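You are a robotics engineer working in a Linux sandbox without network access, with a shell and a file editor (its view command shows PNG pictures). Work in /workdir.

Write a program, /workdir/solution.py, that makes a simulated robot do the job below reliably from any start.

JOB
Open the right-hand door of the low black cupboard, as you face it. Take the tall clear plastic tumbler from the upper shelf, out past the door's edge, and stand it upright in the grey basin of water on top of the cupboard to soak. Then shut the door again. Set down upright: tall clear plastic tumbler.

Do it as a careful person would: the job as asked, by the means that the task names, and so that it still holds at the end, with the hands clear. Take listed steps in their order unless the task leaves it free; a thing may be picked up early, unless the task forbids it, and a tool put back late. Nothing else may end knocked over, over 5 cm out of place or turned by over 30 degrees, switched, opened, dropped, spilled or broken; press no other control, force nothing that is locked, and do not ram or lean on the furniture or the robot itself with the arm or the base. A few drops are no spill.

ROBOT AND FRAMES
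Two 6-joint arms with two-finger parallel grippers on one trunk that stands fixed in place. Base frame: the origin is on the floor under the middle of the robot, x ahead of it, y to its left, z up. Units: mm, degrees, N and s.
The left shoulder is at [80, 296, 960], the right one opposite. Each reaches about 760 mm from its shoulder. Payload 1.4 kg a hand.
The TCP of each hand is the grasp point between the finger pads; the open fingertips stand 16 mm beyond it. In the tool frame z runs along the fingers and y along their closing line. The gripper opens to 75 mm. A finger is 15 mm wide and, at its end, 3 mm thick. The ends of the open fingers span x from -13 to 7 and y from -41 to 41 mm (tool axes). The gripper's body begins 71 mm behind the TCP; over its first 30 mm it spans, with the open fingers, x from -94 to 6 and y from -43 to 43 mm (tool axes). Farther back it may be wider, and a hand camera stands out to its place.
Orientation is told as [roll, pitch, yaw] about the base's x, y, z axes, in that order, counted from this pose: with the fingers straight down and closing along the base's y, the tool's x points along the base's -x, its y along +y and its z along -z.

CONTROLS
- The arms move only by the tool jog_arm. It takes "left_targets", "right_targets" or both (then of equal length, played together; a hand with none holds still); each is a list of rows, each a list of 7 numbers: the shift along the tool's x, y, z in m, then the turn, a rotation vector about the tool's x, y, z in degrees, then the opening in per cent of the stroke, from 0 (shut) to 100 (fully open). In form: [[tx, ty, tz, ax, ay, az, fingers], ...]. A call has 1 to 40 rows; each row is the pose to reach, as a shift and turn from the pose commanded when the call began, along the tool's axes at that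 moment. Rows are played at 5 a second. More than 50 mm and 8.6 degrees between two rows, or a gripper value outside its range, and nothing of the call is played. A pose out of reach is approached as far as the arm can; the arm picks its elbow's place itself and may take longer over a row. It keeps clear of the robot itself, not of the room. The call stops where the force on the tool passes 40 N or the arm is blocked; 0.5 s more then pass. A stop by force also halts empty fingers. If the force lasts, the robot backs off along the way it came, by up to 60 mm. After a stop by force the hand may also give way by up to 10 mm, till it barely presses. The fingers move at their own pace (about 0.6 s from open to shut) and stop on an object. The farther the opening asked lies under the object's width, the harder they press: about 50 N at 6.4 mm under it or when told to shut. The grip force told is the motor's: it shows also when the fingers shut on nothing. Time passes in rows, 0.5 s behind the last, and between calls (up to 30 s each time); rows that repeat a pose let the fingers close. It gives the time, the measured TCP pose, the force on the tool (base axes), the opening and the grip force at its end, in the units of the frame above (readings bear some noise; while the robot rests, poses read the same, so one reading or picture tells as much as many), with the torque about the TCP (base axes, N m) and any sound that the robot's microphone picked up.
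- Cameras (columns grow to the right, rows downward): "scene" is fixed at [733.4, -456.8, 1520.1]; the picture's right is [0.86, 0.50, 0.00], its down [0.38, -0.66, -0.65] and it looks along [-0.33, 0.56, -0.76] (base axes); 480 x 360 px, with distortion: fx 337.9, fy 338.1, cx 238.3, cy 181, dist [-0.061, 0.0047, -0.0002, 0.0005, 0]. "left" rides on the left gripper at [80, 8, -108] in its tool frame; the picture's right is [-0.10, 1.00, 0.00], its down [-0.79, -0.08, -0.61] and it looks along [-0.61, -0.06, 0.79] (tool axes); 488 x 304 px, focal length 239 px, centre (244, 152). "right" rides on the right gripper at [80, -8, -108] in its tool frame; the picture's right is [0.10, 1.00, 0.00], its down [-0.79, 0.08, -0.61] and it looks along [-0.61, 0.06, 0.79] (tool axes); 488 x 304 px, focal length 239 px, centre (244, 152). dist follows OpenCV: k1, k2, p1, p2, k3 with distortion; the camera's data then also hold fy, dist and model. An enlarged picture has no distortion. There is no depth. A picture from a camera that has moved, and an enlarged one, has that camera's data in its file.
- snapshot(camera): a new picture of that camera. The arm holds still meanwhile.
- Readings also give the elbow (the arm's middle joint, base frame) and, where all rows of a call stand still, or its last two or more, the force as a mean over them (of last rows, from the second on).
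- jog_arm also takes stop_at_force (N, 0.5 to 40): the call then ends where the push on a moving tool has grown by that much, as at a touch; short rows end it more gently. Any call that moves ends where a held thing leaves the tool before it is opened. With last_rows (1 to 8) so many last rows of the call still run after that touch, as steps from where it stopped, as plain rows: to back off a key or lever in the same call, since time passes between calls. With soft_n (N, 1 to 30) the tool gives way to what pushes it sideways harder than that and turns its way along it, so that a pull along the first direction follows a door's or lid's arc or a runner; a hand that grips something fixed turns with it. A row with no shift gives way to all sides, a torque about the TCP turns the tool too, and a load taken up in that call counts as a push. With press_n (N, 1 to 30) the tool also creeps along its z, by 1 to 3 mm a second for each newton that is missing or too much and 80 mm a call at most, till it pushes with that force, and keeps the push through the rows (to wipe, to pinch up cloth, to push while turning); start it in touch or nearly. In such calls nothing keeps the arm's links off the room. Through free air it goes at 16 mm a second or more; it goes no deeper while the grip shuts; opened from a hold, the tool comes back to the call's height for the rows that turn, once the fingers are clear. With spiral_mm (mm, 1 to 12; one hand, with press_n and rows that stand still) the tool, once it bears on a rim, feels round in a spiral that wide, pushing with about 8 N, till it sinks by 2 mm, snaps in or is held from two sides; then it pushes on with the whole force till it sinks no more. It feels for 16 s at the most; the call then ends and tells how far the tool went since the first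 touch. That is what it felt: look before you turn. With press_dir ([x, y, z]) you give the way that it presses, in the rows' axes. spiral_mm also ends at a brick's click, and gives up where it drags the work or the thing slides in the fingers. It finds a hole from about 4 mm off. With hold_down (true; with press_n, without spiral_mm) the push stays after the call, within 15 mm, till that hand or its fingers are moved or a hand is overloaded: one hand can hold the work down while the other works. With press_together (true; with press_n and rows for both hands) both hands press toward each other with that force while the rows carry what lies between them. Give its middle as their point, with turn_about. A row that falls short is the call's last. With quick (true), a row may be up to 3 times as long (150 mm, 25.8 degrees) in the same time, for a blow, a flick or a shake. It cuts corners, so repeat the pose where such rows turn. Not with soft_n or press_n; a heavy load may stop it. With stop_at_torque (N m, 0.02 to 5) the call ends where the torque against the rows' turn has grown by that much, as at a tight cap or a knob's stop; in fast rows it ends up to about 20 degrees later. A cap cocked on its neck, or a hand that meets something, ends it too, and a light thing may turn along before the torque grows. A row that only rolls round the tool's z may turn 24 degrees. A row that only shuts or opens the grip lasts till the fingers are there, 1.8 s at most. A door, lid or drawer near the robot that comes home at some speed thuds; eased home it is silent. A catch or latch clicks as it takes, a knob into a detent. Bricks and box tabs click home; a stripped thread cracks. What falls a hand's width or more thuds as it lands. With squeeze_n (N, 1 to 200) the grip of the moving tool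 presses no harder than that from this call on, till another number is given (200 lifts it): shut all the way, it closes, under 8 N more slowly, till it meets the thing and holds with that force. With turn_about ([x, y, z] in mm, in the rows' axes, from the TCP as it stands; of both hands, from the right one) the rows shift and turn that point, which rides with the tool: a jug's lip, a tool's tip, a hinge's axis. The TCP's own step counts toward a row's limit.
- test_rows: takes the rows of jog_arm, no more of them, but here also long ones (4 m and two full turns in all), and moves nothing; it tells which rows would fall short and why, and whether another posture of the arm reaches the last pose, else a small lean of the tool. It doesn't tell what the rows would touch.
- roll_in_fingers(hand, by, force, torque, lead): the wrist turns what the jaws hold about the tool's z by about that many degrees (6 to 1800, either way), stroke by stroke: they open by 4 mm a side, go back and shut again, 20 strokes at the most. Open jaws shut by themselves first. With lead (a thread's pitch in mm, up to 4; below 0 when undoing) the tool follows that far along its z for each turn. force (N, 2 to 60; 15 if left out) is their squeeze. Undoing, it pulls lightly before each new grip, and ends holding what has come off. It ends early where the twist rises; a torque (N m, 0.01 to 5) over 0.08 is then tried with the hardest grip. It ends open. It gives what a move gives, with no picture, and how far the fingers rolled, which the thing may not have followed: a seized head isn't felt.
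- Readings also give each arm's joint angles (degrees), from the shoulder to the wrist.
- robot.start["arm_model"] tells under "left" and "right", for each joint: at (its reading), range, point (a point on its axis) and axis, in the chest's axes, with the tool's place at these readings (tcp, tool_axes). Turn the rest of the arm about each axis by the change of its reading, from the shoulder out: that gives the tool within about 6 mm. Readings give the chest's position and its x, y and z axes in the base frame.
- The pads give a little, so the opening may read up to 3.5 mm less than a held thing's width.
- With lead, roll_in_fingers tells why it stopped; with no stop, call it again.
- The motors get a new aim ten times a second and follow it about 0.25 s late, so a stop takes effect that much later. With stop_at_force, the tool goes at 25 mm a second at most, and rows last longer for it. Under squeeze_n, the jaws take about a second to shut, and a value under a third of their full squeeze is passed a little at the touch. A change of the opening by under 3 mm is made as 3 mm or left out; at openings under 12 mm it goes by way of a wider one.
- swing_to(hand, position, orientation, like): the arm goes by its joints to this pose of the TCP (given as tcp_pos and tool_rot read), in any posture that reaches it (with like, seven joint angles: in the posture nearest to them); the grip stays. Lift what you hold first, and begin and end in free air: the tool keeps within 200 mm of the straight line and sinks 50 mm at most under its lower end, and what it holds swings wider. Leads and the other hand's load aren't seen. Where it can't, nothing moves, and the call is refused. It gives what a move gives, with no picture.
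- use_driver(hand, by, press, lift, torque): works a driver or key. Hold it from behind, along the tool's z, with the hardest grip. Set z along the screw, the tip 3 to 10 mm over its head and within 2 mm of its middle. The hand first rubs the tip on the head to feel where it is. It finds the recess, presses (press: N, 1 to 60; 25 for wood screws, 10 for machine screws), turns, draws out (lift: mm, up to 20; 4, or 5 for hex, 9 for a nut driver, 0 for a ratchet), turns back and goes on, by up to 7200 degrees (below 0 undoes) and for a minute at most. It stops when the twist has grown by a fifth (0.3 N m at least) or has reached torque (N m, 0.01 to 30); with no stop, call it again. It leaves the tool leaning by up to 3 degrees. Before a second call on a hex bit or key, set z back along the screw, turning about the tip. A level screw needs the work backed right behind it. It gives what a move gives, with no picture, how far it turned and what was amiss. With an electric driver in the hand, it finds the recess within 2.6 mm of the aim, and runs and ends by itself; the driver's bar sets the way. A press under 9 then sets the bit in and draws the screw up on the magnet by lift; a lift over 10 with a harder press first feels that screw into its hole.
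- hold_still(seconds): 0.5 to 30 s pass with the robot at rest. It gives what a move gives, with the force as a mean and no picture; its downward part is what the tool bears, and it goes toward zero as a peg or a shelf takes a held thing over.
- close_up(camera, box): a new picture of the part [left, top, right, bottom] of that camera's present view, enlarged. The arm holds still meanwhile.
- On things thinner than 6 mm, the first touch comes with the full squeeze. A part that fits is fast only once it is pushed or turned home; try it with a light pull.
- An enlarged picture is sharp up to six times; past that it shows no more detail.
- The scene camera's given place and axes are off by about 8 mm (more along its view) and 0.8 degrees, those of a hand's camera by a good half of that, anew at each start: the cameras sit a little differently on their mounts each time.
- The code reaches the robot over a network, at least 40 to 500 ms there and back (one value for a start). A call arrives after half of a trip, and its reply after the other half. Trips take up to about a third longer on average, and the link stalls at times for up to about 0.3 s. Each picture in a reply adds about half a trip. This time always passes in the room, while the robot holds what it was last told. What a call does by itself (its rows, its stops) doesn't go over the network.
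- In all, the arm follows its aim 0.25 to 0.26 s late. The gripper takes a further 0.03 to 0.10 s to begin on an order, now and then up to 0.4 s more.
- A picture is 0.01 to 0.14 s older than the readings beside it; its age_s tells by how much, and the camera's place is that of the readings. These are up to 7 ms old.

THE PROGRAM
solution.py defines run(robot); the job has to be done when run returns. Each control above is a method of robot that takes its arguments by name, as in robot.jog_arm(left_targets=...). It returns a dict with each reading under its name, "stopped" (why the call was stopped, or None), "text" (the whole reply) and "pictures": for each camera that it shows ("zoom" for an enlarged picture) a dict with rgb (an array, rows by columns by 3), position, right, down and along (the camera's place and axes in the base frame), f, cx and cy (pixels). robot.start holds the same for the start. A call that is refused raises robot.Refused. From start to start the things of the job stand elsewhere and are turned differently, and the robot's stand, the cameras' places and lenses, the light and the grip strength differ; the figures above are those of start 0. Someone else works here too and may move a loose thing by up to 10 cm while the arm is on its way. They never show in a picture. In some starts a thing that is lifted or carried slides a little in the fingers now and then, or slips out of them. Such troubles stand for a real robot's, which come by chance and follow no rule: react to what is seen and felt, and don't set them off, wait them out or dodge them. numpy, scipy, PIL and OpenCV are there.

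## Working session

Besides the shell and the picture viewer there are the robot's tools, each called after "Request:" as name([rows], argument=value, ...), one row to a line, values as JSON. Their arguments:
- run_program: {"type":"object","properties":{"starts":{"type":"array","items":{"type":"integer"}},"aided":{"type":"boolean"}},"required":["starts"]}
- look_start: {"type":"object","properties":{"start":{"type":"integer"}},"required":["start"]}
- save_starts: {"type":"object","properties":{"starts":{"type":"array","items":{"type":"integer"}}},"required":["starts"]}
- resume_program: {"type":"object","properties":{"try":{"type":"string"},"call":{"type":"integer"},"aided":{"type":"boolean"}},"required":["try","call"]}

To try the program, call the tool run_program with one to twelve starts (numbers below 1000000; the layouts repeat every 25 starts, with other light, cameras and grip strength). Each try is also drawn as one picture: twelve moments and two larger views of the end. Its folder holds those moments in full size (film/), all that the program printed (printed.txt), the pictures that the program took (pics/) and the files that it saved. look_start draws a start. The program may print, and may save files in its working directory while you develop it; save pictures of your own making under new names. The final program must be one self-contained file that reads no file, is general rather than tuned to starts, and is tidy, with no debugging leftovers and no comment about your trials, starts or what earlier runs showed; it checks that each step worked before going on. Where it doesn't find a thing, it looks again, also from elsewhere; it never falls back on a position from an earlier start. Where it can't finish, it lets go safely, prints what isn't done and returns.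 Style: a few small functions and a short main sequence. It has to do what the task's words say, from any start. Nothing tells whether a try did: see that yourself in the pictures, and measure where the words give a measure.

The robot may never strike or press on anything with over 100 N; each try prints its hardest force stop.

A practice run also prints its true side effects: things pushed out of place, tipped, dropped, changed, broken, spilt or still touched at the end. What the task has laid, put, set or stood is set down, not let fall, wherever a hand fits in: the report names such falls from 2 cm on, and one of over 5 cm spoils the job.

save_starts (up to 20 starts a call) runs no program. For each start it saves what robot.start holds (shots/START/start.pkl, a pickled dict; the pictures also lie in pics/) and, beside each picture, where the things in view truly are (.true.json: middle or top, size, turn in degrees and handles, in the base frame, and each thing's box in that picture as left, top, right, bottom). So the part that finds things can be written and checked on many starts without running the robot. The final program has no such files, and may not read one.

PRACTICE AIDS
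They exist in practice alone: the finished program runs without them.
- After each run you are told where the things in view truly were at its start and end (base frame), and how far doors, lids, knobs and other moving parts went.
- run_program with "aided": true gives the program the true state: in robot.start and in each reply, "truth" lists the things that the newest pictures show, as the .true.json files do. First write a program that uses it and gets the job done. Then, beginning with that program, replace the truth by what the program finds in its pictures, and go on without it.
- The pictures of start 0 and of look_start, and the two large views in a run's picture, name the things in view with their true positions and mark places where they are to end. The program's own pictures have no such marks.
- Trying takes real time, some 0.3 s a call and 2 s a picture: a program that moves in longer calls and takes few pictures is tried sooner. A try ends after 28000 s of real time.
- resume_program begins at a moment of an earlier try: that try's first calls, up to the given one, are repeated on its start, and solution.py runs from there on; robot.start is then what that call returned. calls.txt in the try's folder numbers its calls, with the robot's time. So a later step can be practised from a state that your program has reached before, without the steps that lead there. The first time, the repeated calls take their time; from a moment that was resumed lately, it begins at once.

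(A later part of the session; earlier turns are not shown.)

```bash
cd /workdir && cat solution.py
```

```text
"""Open the cupboard's right door, stand the tumbler from its upper shelf in the basin on top, shut the door.

The right hand works the door and holds it meanwhile; the left hand carries the tumbler. Each thing is found
by fitting its outline to a picture of the hand's camera. Units are mm and degrees.
"""
import itertools
from collections import namedtuple
from contextlib import contextmanager, suppress

import cv2
import numpy as np
from scipy.spatial.transform import Rotation as Rot

UP = np.array([0, 0, 1.])
FINGERS_DOWN = np.diag([-1., 1, -1])
RNG = np.random.default_rng(0)

# The cupboard in its own axes: x inwards and y to the left, from the floor under the right door's hinge.
HANDLE = np.array([-38, 352, 680.])
SHELF_Z, TOP_Z = 449, 800
PANELS = np.array([[[0, 399, 80], [18, 800, 800]],       # left door
                   [[-45, 438, 585], [0, 452, 757]],     # its handle
                   [[18, 0, 780], [420, 800, 800]],      # top
                   [[75, 370, 800], [270, 575, 1000]],   # carton on the top
                   [[25, 0, 431], [420, 800, 449]],      # shelf
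                   [[-400, -18, 0], [420, 18, 800]]])    # right side and open door
GRIP_Z, LIFT = 90, 28                                    # over the tumbler's foot; off the shelf
BASIN_FLOOR, BASIN_RIM = 4, 57
PARKED = np.array([330, 250, 1120.])                     # the left hand, clear of the door and the right arm

Grip = namedtuple("Grip", "heading pitch sidestep depth")   # the TCP lies that far right of and past the tumbler's axis
Hold = namedtuple("Hold", "rot stem view pose")             # tool axes that keep it upright; its foot to the TCP; its sighting


class Trouble(Exception):
    """A step could not be done."""


@contextmanager
def attempt(task):
    try:
        yield
    except Trouble as why:
        print(f"Not done: {task} ({why})")


# ---------------------------------------------------------------- geometry

def unit(heading):
    return np.array([np.cos(np.radians(heading)), np.sin(np.radians(heading)), 0])


def bearing(vector):
    return np.degrees(np.arctan2(vector[1], vector[0]))


def turn(x=0, y=0, z=0):
    return Rot.from_rotvec([x, y, z], degrees=True).as_matrix()


def aim(heading, pitch):
    """The tool's axes with the fingers along the heading, pitched down, and closing level."""
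    return turn(z=heading) @ turn(y=pitch - 90) @ FINGERS_DOWN


class Cupboard:
    """Where the cupboard stands: the shut right door's handle, and the heading into its front."""

    def __init__(self, handle, yaw):
        self.handle, self.yaw = np.r_[handle[:2], HANDLE[2]], yaw

    def at(self, point, door_angle=0):
        hinge = self.handle - turn(z=self.yaw) @ HANDLE
        return hinge + turn(z=self.yaw + door_angle) @ point

    def local(self, points):
        return (points - self.handle) @ turn(z=self.yaw) + HANDLE

    def door_angle(self, handle):
        return bearing(turn(z=-bearing(HANDLE)) @ self.local(handle))

    def clearance(self, points, radii):
        points = self.local(points)
        outside = np.maximum(PANELS[:, :1] - points, points - PANELS[:, 1:])
        return (np.linalg.norm(outside.clip(0), axis=2) + outside.max(2).clip(None, 0) - radii).min()


# ---------------------------------------------------------------- seeing

EDGE, BRIGHT, DARK, TINT = range(4)      # a step that is bright on its left; a bright line; a dark line; a step in blueness
BINS = 16


def stroke(kind, corners, count):
    """Points along a polyline, as rows of place, direction and kind."""
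    corners = np.array(corners, float)
    length = np.r_[0, np.cumsum(np.linalg.norm(np.diff(corners, axis=0), axis=1))]
    marks = (np.arange(count) + .5) / count * length[-1]
    here, ahead = (np.stack([np.interp(m, length, c) for c in corners.T], 1) for m in (marks, marks + .01))
    return np.c_[here, ahead - here, np.full(count, kind)]


def ring(kind, radius, z, count, arc=(0, 360)):
    return stroke(kind, [radius * unit(a) + z * UP for a in np.linspace(*arc, 200)], count)


def both_sides(kind, corners, count):
    """A stroke and its mirror image in y."""
    return np.vstack([stroke(kind, corners, count), stroke(kind, np.multiply(corners, [1, -1, 1])[::-1], count)])


BAR = np.vstack([both_sides(EDGE, [(0, 5, 757), (0, 5, 589)], 14),
                 stroke(EDGE, [(0, 3, 589), (0, -3, 589)], 4), stroke(EDGE, [(0, -3, 757), (0, 3, 757)], 4),
                 stroke(DARK, [(14, 0, 606), (34, 0, 606)], 3), stroke(DARK, [(14, 0, 733), (34, 0, 733)], 3)])
DOORS = np.vstack([BAR, BAR + [0, 94, 0, 0, 0, 0, 0], stroke(DARK, [(38, 46, 500), (38, 46, 790)], 14),
                   stroke(EDGE, [(38, 400, 796), (38, -340, 796)], 24)])
TUMBLER = np.vstack([ring(BRIGHT, 27, 137.5, 32), ring(BRIGHT, 24.5, 5.5, 16), ring(BRIGHT, 22, 1, 10, (100, 260)),
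                     both_sides(BRIGHT, [(-3, 26.5, 138), (-3, 25, 6)], 14),
                     both_sides(EDGE, [(-3, 28.8, 138), (-3, 26.6, 6)], 10)])
FAR_TUMBLER = np.vstack([TUMBLER, both_sides(TINT, [(-3, 27, 132), (-3, 25, 6)], 14), ring(TINT, 24, 3, 12, (100, 260))])
RIM = ring(BRIGHT, 27, 137.5, 100, (45, 315))
HELD_TUMBLER = np.vstack([RIM, both_sides(BRIGHT, [(-3, 28.3, 138), (-3, 26.3, 6)], 14),
                          both_sides(EDGE, [(-3, 28.8, 138), (-3, 26.6, 6)], 10)])
BASIN = np.vstack([ring(EDGE, 84, 56, 48), ring(BRIGHT, 79, 54, 32), ring(EDGE, 62, 0, 10, (110, 250)),
                   both_sides(EDGE, [(-15, 82.5, 50), (-10, 65.5, 5)], 6)])
FINGERTIPS = np.vstack([both_sides(EDGE, [(7, 40, 12), (7, 43.5, -8), (7, 51.5, -30)], 16),
                        both_sides(EDGE, [(-38, 37.5, -30), (-22, 37.5, -8), (-6, 37.5, 15)], 16),
                        both_sides(EDGE, [(6, 37.5, 16), (6, 40, 16)], 3)])


def line_maps(rgb):
    """How strongly each kind of line shows in each direction at each pixel, from 0 to 1."""
    grey = cv2.GaussianBlur(np.log(rgb @ np.float32([.15, .25, .6]) + 15), (0, 0), .8)
    blue = cv2.GaussianBlur(np.log(rgb + np.float32(15)) @ np.float32([-1, -1, 2]), (0, 0), 1.5)

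    def at(image, offset):
        return cv2.warpAffine(image, np.c_[np.eye(2), -offset], grey.shape[::-1], borderMode=cv2.BORDER_REPLICATE)

    maps = np.zeros((4, BINS) + grey.shape, np.float32)
    for k in range(BINS):
        along, across = unit(360 * k / BINS)[:2], unit(360 * k / BINS - 90)[:2]
        sides = at(grey, 3.5 * across), at(grey, -3.5 * across)
        kinds = (at(grey, across) - at(grey, -across), grey - np.maximum(*sides), np.minimum(*sides) - grey,
                 at(blue, 3 * across) - at(blue, -3 * across))
        maps[:, k] = [np.minimum(at(m, 2 * along), at(m, -2 * along)).clip(0) for m in kinds]
    return maps / (maps + .04)


def widen(maps, pixels):
    box = np.ones((2 * pixels + 1,) * 2)
    return np.array([[cv2.blur(cv2.dilate(m, box), (pixels + 1,) * 2) for m in kind] for kind in maps])


def project(view, model, poses, facing):
    """Column, row and direction in the picture of each of the model's points, for each pose.

    A pose is x, y, z and yaw of the thing, then the tool's true tilt about x and y against its reading.
    A round thing is modelled as seen from -x, and is turned to face the camera.
    """
    yaw = bearing((poses[:, :3] - view["eye"]).T) if facing else poses[:, 3]
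    to_camera = view["axes"] @ Rot.from_rotvec(-poses[:, 4:] @ np.eye(3)[:2], degrees=True).as_matrix()
    axes = (to_camera @ Rot.from_rotvec(np.outer(yaw, UP), degrees=True).as_matrix()).astype(np.float32)
    origin = to_camera @ (poses[:, :3] - view["tcp"])[..., None] + (view["axes"] @ (view["tcp"] - view["eye"]))[:, None]
    x, y, z = (axes @ np.float32(model[:, :3].T) + np.float32(origin)).swapaxes(0, 1)
    dx, dy, dz = (axes @ np.float32(model[:, 3:6].T)).swapaxes(0, 1)
    z = z.clip(1)
    return view["cx"] + view["f"] * x / z, view["cy"] + view["f"] * y / z, np.arctan2(dy * z - y * dz, dx * z - x * dz)


def evidence(view, maps, model, poses, facing):
    """What the picture shows at each of the model's points; NaN outside the picture."""
    column, row, direction = project(view, model, poses, facing)
    column, row, k = (np.rint(v).astype(int) for v in (column, row, direction * BINS / (2 * np.pi)))
    inside = (column >= 0) & (column < maps.shape[3]) & (row >= 0) & (row < maps.shape[2])
    return np.where(inside, maps[model[:, 6].astype(int), k % BINS, row * inside, column * inside], np.nan)


def fit(view, model, guess, spread, facing=True):
    """The best pose within the spread (along the guess's own axes), and how well it fits, from 0 to 1.

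    Groups of trial poses start at different depths and evolve apart, on ever sharper maps.
    """
    scale = np.diag(np.array(spread, float))
    scale[:3, :3] = scale[:3, :3] @ turn(z=guess[3]).T

    def score(offsets):
        shown = evidence(view, maps, model, guess + offsets.reshape(-1, 6) @ scale, facing)
        mean = np.nan_to_num(shown, nan=.2).mean(1).reshape(offsets.shape[:2])
        return mean - .02 * (offsets ** 2).sum(2) - (np.abs(offsets).max(2) > 1.1)

    sharp, group = line_maps(view["rgb"]), np.arange(8)[:, None]
    crowd = RNG.uniform(-1, 1, (8, 4000, 6))
    crowd[..., 0] = (crowd[..., 0] + 2 * group + 1) / 8 - 1
    for pixels, size, rounds in ((5, 300, 5), (2, 150, 10), (1, 80, 10), (0, 50, 70)):
        maps = widen(sharp, pixels)
        crowd = np.hstack([crowd[:, :size], crowd + RNG.normal(0, .04, crowd.shape)])
        crowd = crowd[group, np.argsort(-score(crowd))[:, :size]]
        scores = score(crowd)
        for _ in range(rounds):
            good = crowd[group, np.argsort(-scores)[:, RNG.integers(size // 5, size=size)]]
            one, other = crowd[group, RNG.integers(size, size=(2, 8, size))]
            trial = crowd + (good - crowd) * RNG.random((8, size, 1)) + (one - other) * RNG.uniform(0, .8, (8, size, 1))
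            new = score(trial)
            crowd[new > scores], scores = trial[new > scores], np.maximum(new, scores)
    pose = guess + crowd.reshape(-1, 6)[scores.argmax()] @ scale
    shown = evidence(view, sharp, model, pose[None], facing)
    return pose, np.nansum(shown) / max(np.isfinite(shown).sum(), len(model) / 2)


def camera_axes(picture):
    return np.array([picture["right"], picture["down"], picture["along"]])


def turned(view, rot):
    """The same picture, as if all had been turned about the TCP."""
    return {**view, "eye": view["tcp"] + rot @ (view["eye"] - view["tcp"]), "axes": view["axes"] @ rot.T}


# ---------------------------------------------------------------- moving

class Hand:
    """One arm: its readings (pos, rot, width), the pose last commanded (goal) and its camera."""

    def __init__(self, robot, side):
        self.robot, self.side = robot, side
        self.shoulder = np.add(robot.start["chest position"], [*robot.start["arm_model"][side]["point"][0][:2], 0])
        self.opening, self.mount_error, self.heard = 100, np.zeros(3), ""
        self.read(robot.start)
        self.goal = self.pos, self.rot
        picture = robot.start["pictures"][side]
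        self.mount, self.mount_axes = (picture["position"] - self.pos) @ self.rot, camera_axes(picture) @ self.rot

    def read(self, reply):
        self.pos = np.array(reply[f"{self.side}_tcp_pos"], float)
        self.rot = Rot.from_euler("xyz", reply[f"{self.side}_tool_rot"], degrees=True).as_matrix() @ FINGERS_DOWN
        self.width = reply[f"{self.side}_gripper_width"]
        self.heard += str(reply.get("heard", ""))

    def command(self, goal, control, **arguments):
        lag = self.lag()
        try:
            reply = control(**arguments)
        except self.robot.Refused as why:
            raise Trouble(f"a move of the {self.side} hand was refused: {why}")
        self.read(reply)
        self.goal = (self.pos + lag, self.rot) if "out of reach" in reply["text"] else goal
        if reply["stopped"]:
            self.goal = self.pos, self.rot
            raise Trouble(f"the {self.side} hand was stopped: {reply['stopped']}")

    def swing(self, pos, rot):
        angles = Rot.from_matrix(rot @ FINGERS_DOWN).as_euler("xyz", degrees=True)
        self.command((np.float64(pos), rot), self.robot.swing_to, hand=self.side, position=np.float64(pos).tolist(),
                     orientation=angles.tolist())

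    def move(self, *poses, step=30, **options):
        """Go through the poses in straight lines."""
        way = []
        for (start, before), (end, after) in zip((self.goal,) + poses, poses):
            twist = Rot.from_matrix(before.T @ after).as_rotvec(degrees=True)
            count = int(max(np.linalg.norm(end - start) / step, np.linalg.norm(twist) / 5)) + 1
            way += [(start + (end - start) * f, before @ turn(*twist * f)) for f in np.arange(1, count + 1) / count]
        for first in range(0, len(way), 40):
            (origin, axes), part = self.goal, way[first:first + 40]
            rows = [[*(pos - origin) @ axes / 1000, *Rot.from_matrix(axes.T @ rot).as_rotvec(degrees=True), self.opening]
                    for pos, rot in part]
            self.command(part[-1], self.robot.jog_arm, **{f"{self.side}_targets": np.array(rows).tolist()}, **options)

    def lag(self):
        """How far the soft joints now stay behind their command."""
        return (self.goal[0] - self.pos).clip(-20, 20)

    def reach(self, pos, rot, **options):
        self.move((pos + self.lag(), rot), **options)

    def shift(self, vector, **options):
        self.move((self.goal[0] + vector, self.goal[1]), **options)

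    def grip(self, opening, **options):
        self.opening = opening
        self.move(self.goal, **options)

    def look(self):
        """A new picture. The arm may have settled since its last reading, so its pose is renewed from the camera's."""
        picture = self.robot.snapshot(camera=self.side)["pictures"][self.side]
        axes = camera_axes(picture)
        self.rot = Rot.from_matrix(axes.T @ self.mount_axes).as_matrix()
        self.pos = picture["position"] - self.rot @ self.mount
        return {**picture, "tcp": self.pos, "eye": picture["position"] + self.rot @ self.mount_error, "axes": axes}

    def calibrate(self):
        """Learn how the camera sits on its mount from where it sees the open fingertips."""
        pose, quality = fit(turned(self.look(), self.rot.T), FINGERTIPS, [*self.pos, 0, 0, 0], [12, 12, 12, 1, 1, 1], False)
        if quality > .5:
            self.mount_error = self.mount_error + self.pos - pose[:3]

    def posture(self, pos, rot):
        """The degrees left to the nearest joint limit at this pose, and points along the forearm and the wrist's motor."""
        wrist = pos + rot @ [-44, 0, -166]
        out, side = (unit(bearing(wrist - self.shoulder) + a) for a in (0, 90))

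        def ray(tilt):
            return np.sin(tilt) * out + np.cos(tilt) * UP

        root = self.shoulder + 20 * out
        link = np.arctan2(rot[:, 2] @ out, rot[2, 2]) % (2 * np.pi)
        fore = wrist - 74 * ray(link)
< truncated lines 308-338 >
...280, -200, 960), -20)):
        hand.swing(pos, aim(heading, 47))
        ahead = pos + 330 * unit(heading)
        pose, quality = fit(hand.look(), DOORS, [*ahead[:2], 0, bearing(ahead), 0, 0], [220, 250, 15, 40, 8, 8], False)
        if quality > .42:
            return Cupboard(pose, pose[3])
    raise Trouble("the cupboard's doors were not seen")


def on_handle(hand, cupboard, angle, back=0, rise=0, dip=0):
    """The hand's pose on the handle, or that far before it. The bar turns in the fingers as the door swings."""
    pos = cupboard.at(HANDLE, angle)
    heading = bearing(pos - hand.shoulder) + np.interp(angle, [0, 30, 60, 90], [4, 36, 56, 72]) + dip / 2
    heading += max(0, cupboard.yaw + angle - 45 - heading) / 2
    return pos - back * unit(heading) + rise * UP, aim(heading, np.interp(angle, [0, 40, 90], [20, 24, 26]) + dip)


def holds_handle(hand):
    return 7 < hand.width < 18


def grip_handle(hand, cupboard):
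    """Close in on the shut door's handle, looking on the way, and take it; the cupboard's place is refined."""
    hand.opening = 100
    for back, rise, dip in ((150, 60, 15), (80, 10, 6)):
        hand.reach(*on_handle(hand, cupboard, 0, back, rise, dip))
        if back > 100:
            hand.calibrate()
        pose, quality = fit(hand.look(), DOORS, [*cupboard.handle[:2], 0, cupboard.yaw, 0, 0], [45, 45, 20, 8, 9, 9], False)
        if quality < .35:
            return False
        cupboard.handle[:2], cupboard.yaw = pose[:2], (cupboard.yaw + pose[3]) / 2
    hand.opening = 60
    for back, opening in ((35, 60), (0, 30), (-7, 0)):
        hand.reach(*on_handle(hand, cupboard, 0, back), step=12)
        hand.grip(opening, squeeze_n=30)
    cupboard.handle[:2] = hand.pos[:2]
    return holds_handle(hand)


def leave_handle(hand):
    hand.grip(45)
    hand.shift(-100 * unit(bearing(hand.rot[:, 2])) + 15 * UP, step=15)


def take_handle(hand):
    for _ in range(3):
        cupboard = find_cupboard(hand)
        with suppress(Trouble):
            if grip_handle(hand, cupboard):
                return cupboard
        leave_handle(hand)
    raise Trouble("the door's handle could not be gripped")


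def pull_door(hand, cupboard):
    """Pull the door round in stages; the way that the handle really takes tells where the hinge is."""
    seen_yaw, track = cupboard.yaw, []

    def misfit(yaw):
        hinge = Cupboard(cupboard.handle, yaw).at([0, 0, 0])
        radii = np.linalg.norm((track - hinge)[:, :2], axis=1)
        return ((radii - np.hypot(*HANDLE[:2])) ** 2).sum() / 3 ** 2 + (yaw - seen_yaw) ** 2 / 2 ** 2

    for angles in (range(1, 7), *np.arange(9, 91, 3).reshape(-1, 4)):
        with suppress(Trouble):
            hand.move(*(on_handle(hand, cupboard, angle) for angle in angles))
        if not holds_handle(hand):
            hand.grip(45)
            hand.shift(30 * unit(bearing(hand.rot[:, 2])), step=10)
            hand.grip(0)
        if not holds_handle(hand) or cupboard.door_angle(hand.pos) < angles[0] - 6:
            raise Trouble("the door could not be pulled open")
        track.append(hand.pos)
        cupboard.yaw = min(seen_yaw + np.arange(-10, 10, .1), key=misfit)


def shut_door(hand, cupboard):
    """Push the door round with the fingers loose about its handle, and ease it home until the catch clicks."""
    hand.grip(24)
    hand.heard = ""
    for _ in range(3):
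        with suppress(Trouble):
            hand.move(*(on_handle(hand, cupboard, a, -8) for a in np.arange(cupboard.door_angle(hand.pos), 10, -2)))
    angle = cupboard.door_angle(hand.pos)
    while "click" not in hand.heard:
        angle -= .7
        if angle < -4:
            raise Trouble("the catch was not heard")
        hand.move(hand.drawn_in(*on_handle(hand, cupboard, angle)), stop_at_force=25)


# ---------------------------------------------------------------- the tumbler

def in_front(hand, cupboard, z, pitch, left=230, heading=0):
    """A pose in the free air before the open door's gap."""
    return hand.pose(cupboard.at([-130, left, z]), cupboard.yaw + heading, pitch)


def find_basin(hand, cupboard):
    """Look over the cupboard's top. The basin is kept to the left in the picture, clear of what the hand holds."""
    for left, heading in ((200, -50), (120, -50), (230, -20), (230, -70)):
        hand.move(hand.pose(cupboard.at([-60, left, 980]), cupboard.yaw + heading, 50))
        pose, quality = fit(hand.look(), BASIN, [*cupboard.at([210, 250, TOP_Z]), cupboard.yaw, 0, 0], [170, 220, 15, 0, 7, 7])
        if quality > .45:
            return pose
    raise Trouble("the basin was not seen")


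def find_tumbler(hand, cupboard):
    """Look into the cupboard from one place after another; gives the best sighting."""
    sightings = []
    for left, heading in ((230, 0), (200, 20), (190, -10)):
        hand.move(in_front(hand, cupboard, 610, 42, left, heading))
        if not sightings:
            hand.calibrate()
        middle = cupboard.at([140, 220, SHELF_Z])
        sightings.append(fit(hand.look(), FAR_TUMBLER, [*middle, cupboard.yaw, 0, 0], [115, 170, 15, 0, 7, 7]))
        if sightings[-1][1] > .45:
            break
    pose, quality = max(sightings, key=lambda sighting: sighting[1])
    if quality < .28:
        raise Trouble("no tumbler was seen standing on the shelf")
    return pose


def short_of(hand, tumbler, grip, back):
    """The hand's pose that far before the tumbler's axis, on the way to this grip."""
    heading, pitch, sidestep, _ = grip
    pos = tumbler[:3] + GRIP_Z * UP + turn(z=heading) @ [-back, -sidestep, 0]
    if back > 100:
        return hand.pose(pos + 15 * UP, heading, pitch + 12)
    return hand.pose(pos, heading, pitch) if back > 50 else (pos, aim(heading, pitch))


def plan_stand(hand, cupboard, floor, pitch):
    """How much room the arm has when it stands the tumbler there at the best heading, and that heading."""
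    def margin(heading):
        pos, rot = floor + GRIP_Z * UP + 5 * unit(heading), aim(heading, pitch)
        return min(30, 5 * hand.posture(pos + (BASIN_RIM + 20) * UP, rot)[0], cupboard.clearance(*hand.body(pos, rot)))
    return max((margin(cupboard.yaw + a) - .02 * abs(a), cupboard.yaw + a) for a in range(-90, 46, 3))


def basin_floor(hand, basin):
    """Where the tumbler is to stand: a little short of the basin's middle."""
    return basin[:3] + BASIN_FLOOR * UP - 10 * unit(bearing(basin[:3] - hand.shoulder))


def plan_grip(hand, cupboard, tumbler, basin):
    """The grip that keeps clearest of the cupboard and of the joints' limits, sits deep and also reaches the basin."""
    spare = {pitch: plan_stand(hand, cupboard, basin_floor(hand, basin), pitch + 2)[0] for pitch in range(12, 33, 4)}

    def merit(grip):
        way = [short_of(hand, tumbler, grip, back) for back in (125, 75, 45, -grip.depth)]
        way.append((way[-1][0] + LIFT * UP, way[-1][1]))
        margins = [min(2 * hand.posture(*pose)[0] + 4, cupboard.clearance(*hand.body(*pose))) for pose in way]
        awkward = .03 * abs(grip.heading - cupboard.yaw) + .1 * abs(grip.pitch - 20) + .4 * grip.sidestep
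        return min(20, spare[grip.pitch], *margins) - awkward + .3 * grip.depth

    shallow = itertools.product(cupboard.yaw + np.arange(-60, 52, 3), spare, (0, 5), [-4])
    best = max(map(Grip._make, shallow), key=merit)
    if merit(best) < -16:
        raise Trouble("the tumbler or the basin is out of reach")
    return max((best._replace(depth=depth) for depth in range(-4, 7, 2)), key=merit)


def close_in(hand, tumbler, grip, way_out):
    """Step the open fingers round the tumbler, looking after each step, while it stays where it was taken to be.

    Gives whether they got there, and the last sighting (None if the tumbler is out of sight).
    """
    for back in (125, 75, 45, 22, -grip.depth):
        pos, rot = short_of(hand, tumbler, grip, back)
        if back > 50:
            level = turn(*-tumbler[4:])
        way_out.insert(0, hand.goal)
        hand.reach(pos, level @ rot, step=30 if back > 50 else 10)
        seen, quality = fit(hand.look(), TUMBLER, tumbler, [80, 100, 15, 0, 5, 5] if back > 50 else [30, 30, 12, 0, 3, 3])
        if quality < .35:
            return False, None
        if np.linalg.norm(seen[:2] - tumbler[:2]) > (30 if back > 100 else 18):
            return False, seen
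        tumbler = seen
    return True, tumbler


def holds_tumbler(hand):
    return 45 < hand.width < 62


def lift_out(hand, way_out):
    """Grip, lift and go back the way that the hand came. True if the tumbler came along."""
    hand.grip(0, squeeze_n=20)
    if holds_tumbler(hand):
        height = hand.pos[2] + LIFT
        for _ in range(2):
            hand.shift((height - hand.pos[2]) * UP, step=10)
        way_out[:] = [(np.r_[pos[:2], max(pos[2], hand.goal[0][2])], rot) for pos, rot in [hand.goal] + way_out]
        hand.move(*way_out[:-1], step=15)
    return holds_tumbler(hand)


def take_tumbler(hand, cupboard, basin):
    """Fetch the tumbler out in front of the cupboard; gives the pitch at which it is held upright, and the way out."""
    tumbler = None
    for _ in range(6):
        if tumbler is None:
            tumbler = find_tumbler(hand, cupboard)
        grip, way_out, arrived = plan_grip(hand, cupboard, tumbler, basin), [], True
        with suppress(Trouble):
            arrived, tumbler = close_in(hand, tumbler, grip, way_out)
            if arrived and lift_out(hand, way_out):
                return grip.pitch, way_out
        if arrived:
            tumbler = None
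        hand.grip(100)
        hand.move(*way_out, step=15)
    raise Trouble("the tumbler could not be gripped")


def held_tumbler(hand, heading, pitch, level):
    """How the tumbler sits in the fingers, by a picture, for standing it at this heading."""
    if not holds_tumbler(hand):
        raise Trouble("the tumbler slipped out of the fingers")
    view = turned(hand.look(), aim(0, pitch) @ hand.rot.T)
    pose, quality = fit(view, HELD_TUMBLER, [*hand.pos - [3, 0, GRIP_Z + 25], 0, 0, 0], [15, 3, 38, 0, 3, 25])
    if quality < .25:
        pose = np.r_[hand.pos - GRIP_Z * UP, 0, 0, 0]
    upright = level @ turn(z=heading) @ turn(*pose[4:]) @ aim(0, pitch)
    return Hold(upright, turn(z=heading) @ (hand.pos - pose[:3]), view, pose)


def hold_has_lasted(hand, hold):
    """Whether a new picture shows the tumbler's rim at the same place in the fingers."""
    then, now = (np.nanmean(evidence(hold.view, widen(line_maps(view["rgb"]), 1), RIM, hold.pose[None], True))
                 for view in (hold.view, hand.look()))
    return now > .55 * then


def holding_at(hand, foot, hold):
    """The hand's pose with the tumbler's foot there. At the end of the reach, the foot stays short and the top leans back."""
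    out, poses = bearing(foot - hand.shoulder), []
    for back, lean in [(back, 0) for back in range(0, 16, 2)] + [(16, lean) for lean in range(25)]:
        tilt = turn(*-lean * unit(out + 90))
        poses.append((foot - back * unit(out) + tilt @ hold.stem, tilt @ hold.rot))
    return max(poses, key=lambda pose: min(hand.posture(*pose)[0], 4))


def lower_until_it_stands(hand, floor, hold):
    """Lower the hand until it no longer follows its command, which must be with the tumbler's foot on the floor."""
    spot, heights = floor + hand.lag() * [1, 1, 0], []
    for height in range(BASIN_RIM + 15, -45, -5):
        hand.move(holding_at(hand, spot + height * UP, hold))
        heights.append(hand.pos[2])
        if len(heights) > 3 and heights[-4] - heights[-1] < 5 and hand.lag()[2] < -12:
            break
    if abs(hand.pos[2] - hold.stem[2] - floor[2]) > 25:
        raise Trouble("the tumbler did not come down on the basin's floor")
    hand.shift(10 * UP)


def set_down(hand, floor, heading, pitch, level):
    """Lower the tumbler onto the basin's floor, and anew if it has shifted in the fingers meanwhile."""
    hover = hand.goal
    for tries_left in (2, 1, 0):
        hold = held_tumbler(hand, heading, pitch, level)
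        lower_until_it_stands(hand, floor, hold)
        if not tries_left or hold_has_lasted(hand, hold):
            return
        hand.move(hover, step=15)


def stand_in_basin(hand, cupboard, pitch):
    hand.move(*(in_front(hand, cupboard, z, pitch) for z in (620, 750, 880, 1000)))
    for _ in range(3):
        basin = find_basin(hand, cupboard)
        floor, level = basin_floor(hand, basin), turn(*-basin[4:])
        _, heading = plan_stand(hand, cupboard, floor, pitch + 2)
        hold, over = held_tumbler(hand, heading, pitch, level), floor + (BASIN_RIM + 35) * UP
        before = hand.pose(over + hold.stem + 10 * UP - 150 * unit(cupboard.yaw), heading, pitch)
        hand.move(before)
        hand.move(holding_at(hand, over + hand.lag(), hold))
        hover = hand.goal
        try:
            set_down(hand, floor, heading, pitch, level)
        except Trouble:
            hand.move(hover, step=15)
            hand.move(before)
        else:
            hand.grip(100)
            hand.shift(-65 * unit(heading) + 65 * UP, step=12)
            hand.move(before)
            return basin
    raise Trouble("the tumbler could not be set into the basin")


def check_standing(hand, cupboard, basin):
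    hand.move(hand.pose(basin[:3] + 235 * UP - 215 * unit(cupboard.yaw - 20), cupboard.yaw - 20, 50))
    view = hand.look()
    basin, _ = fit(view, BASIN, basin, [30, 30, 15, 0, 5, 5])
    _, quality = fit(view, TUMBLER, basin + [0, 0, BASIN_FLOOR, 0, 0, 0], [38, 38, 8, 0, 3, 3])
    if quality < .22:
        raise Trouble("the tumbler was not seen standing in the basin")


def put_back(hand, cupboard, pitch, way_out):
    hand.move(*(in_front(hand, cupboard, z, pitch) for z in (1000, 880, 750, 620)), *way_out[-2::-1], step=15)
    hand.shift(-LIFT * UP, step=5)
    hand.grip(100)
    hand.move(*way_out, *(in_front(hand, cupboard, z, 42) for z in (740, 860, 1000)), step=15)


def soak_tumbler(hand, cupboard):
    basin = find_basin(hand, cupboard)
    hand.move(*(in_front(hand, cupboard, z, 42) for z in (980, 860, 740)))
    pitch, way_out = take_tumbler(hand, cupboard, basin)
    try:
        basin = stand_in_basin(hand, cupboard, pitch)
    except Trouble:
        if holds_tumbler(hand):
            put_back(hand, cupboard, pitch, way_out)
        raise
    check_standing(hand, cupboard, basin)


def park(hand, cupboard):
    hand.move(*(in_front(hand, cupboard, z, 42) for z in np.arange(1000, hand.pos[2], -120)[::-1]), (PARKED, aim(10, 58)))


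def run(robot):
    left, right = Hand(robot, "left"), Hand(robot, "right")
    with attempt("the job"):
        left.swing(PARKED, aim(10, 58))
        cupboard = take_handle(right)
        with attempt("standing the tumbler in the basin"):
            pull_door(right, cupboard)
            soak_tumbler(left, cupboard)
        with attempt("shutting the door"):
            park(left, cupboard)
            shut_door(right, cupboard)
        leave_handle(right)
```

View /workdir/runs/041_start2423/film.png

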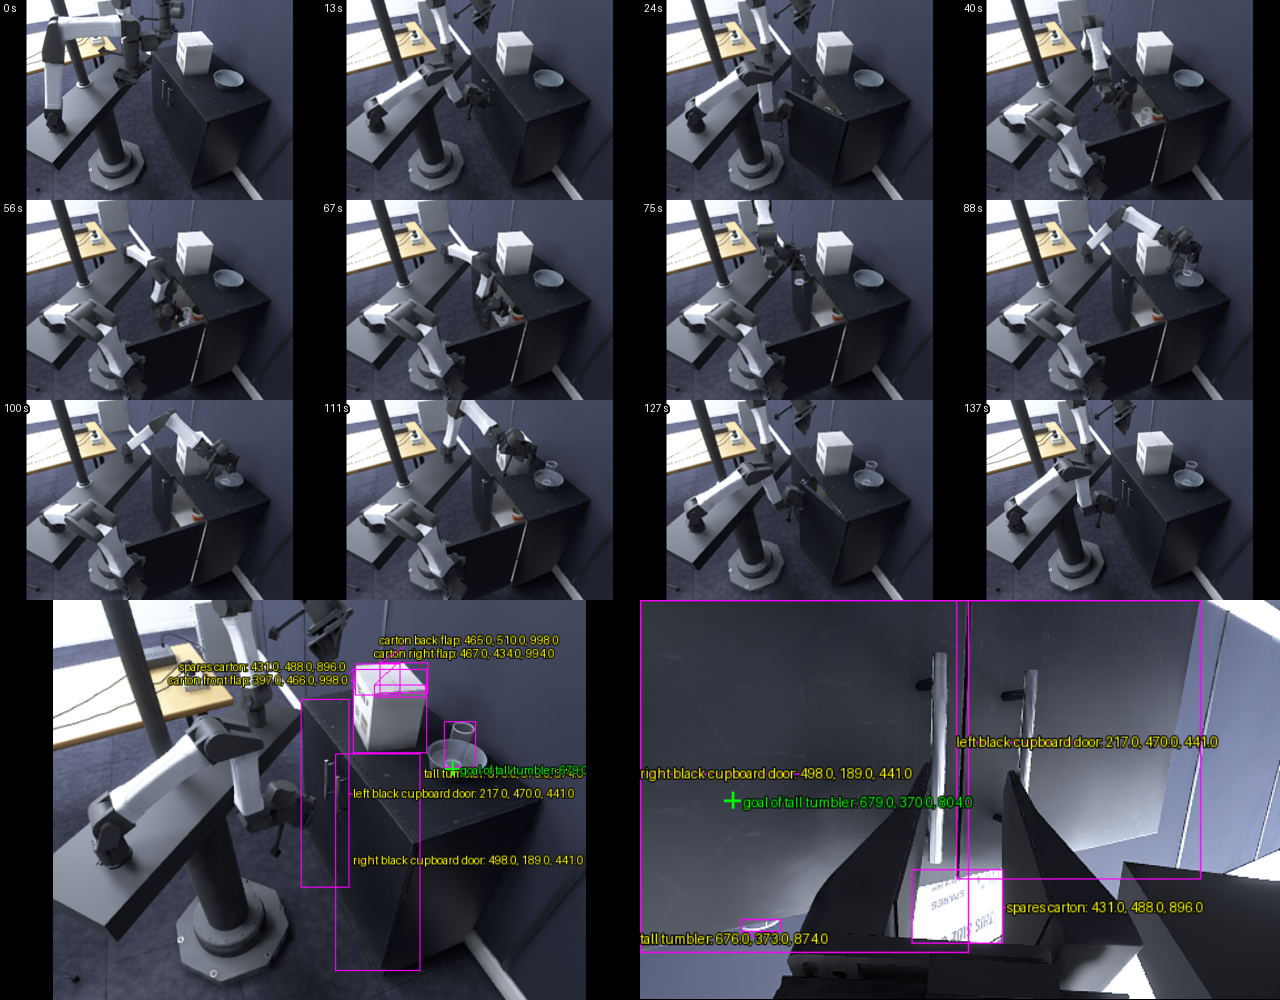

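```bash
cd /workdir && for d in runs/040_* runs/041_*; do cmp -s $d/solution.py solution.py && s=same || s=DIFF; echo "$d $s printed=$(wc -c < $d/printed.txt)"; done
```

```text
runs/040_start1400 same printed=0
runs/040_start1402 same printed=0
runs/040_start1404 same printed=0
runs/040_start1406 same printed=0
runs/040_start1408 same printed=0
runs/040_start1410 same printed=0
runs/040_start1412 same printed=0
runs/040_start1414 same printed=0
runs/040_start1416 same printed=0
runs/040_start1418 same printed=0
runs/040_start1420 same printed=0
runs/040_start1422 same printed=0
runs/041_start2401 same printed=0
runs/041_start2403 same printed=0
runs/041_start2405 same printed=0
runs/041_start2407 same printed=0
runs/041_start2409 same printed=0
runs/041_start2411 same printed=0
runs/041_start2413 same printed=0
runs/041_start2415 same printed=0
runs/041_start2417 same printed=0
runs/041_start2419 same printed=0
runs/041_start2421 same printed=0
runs/041_start2423 same printed=0
```

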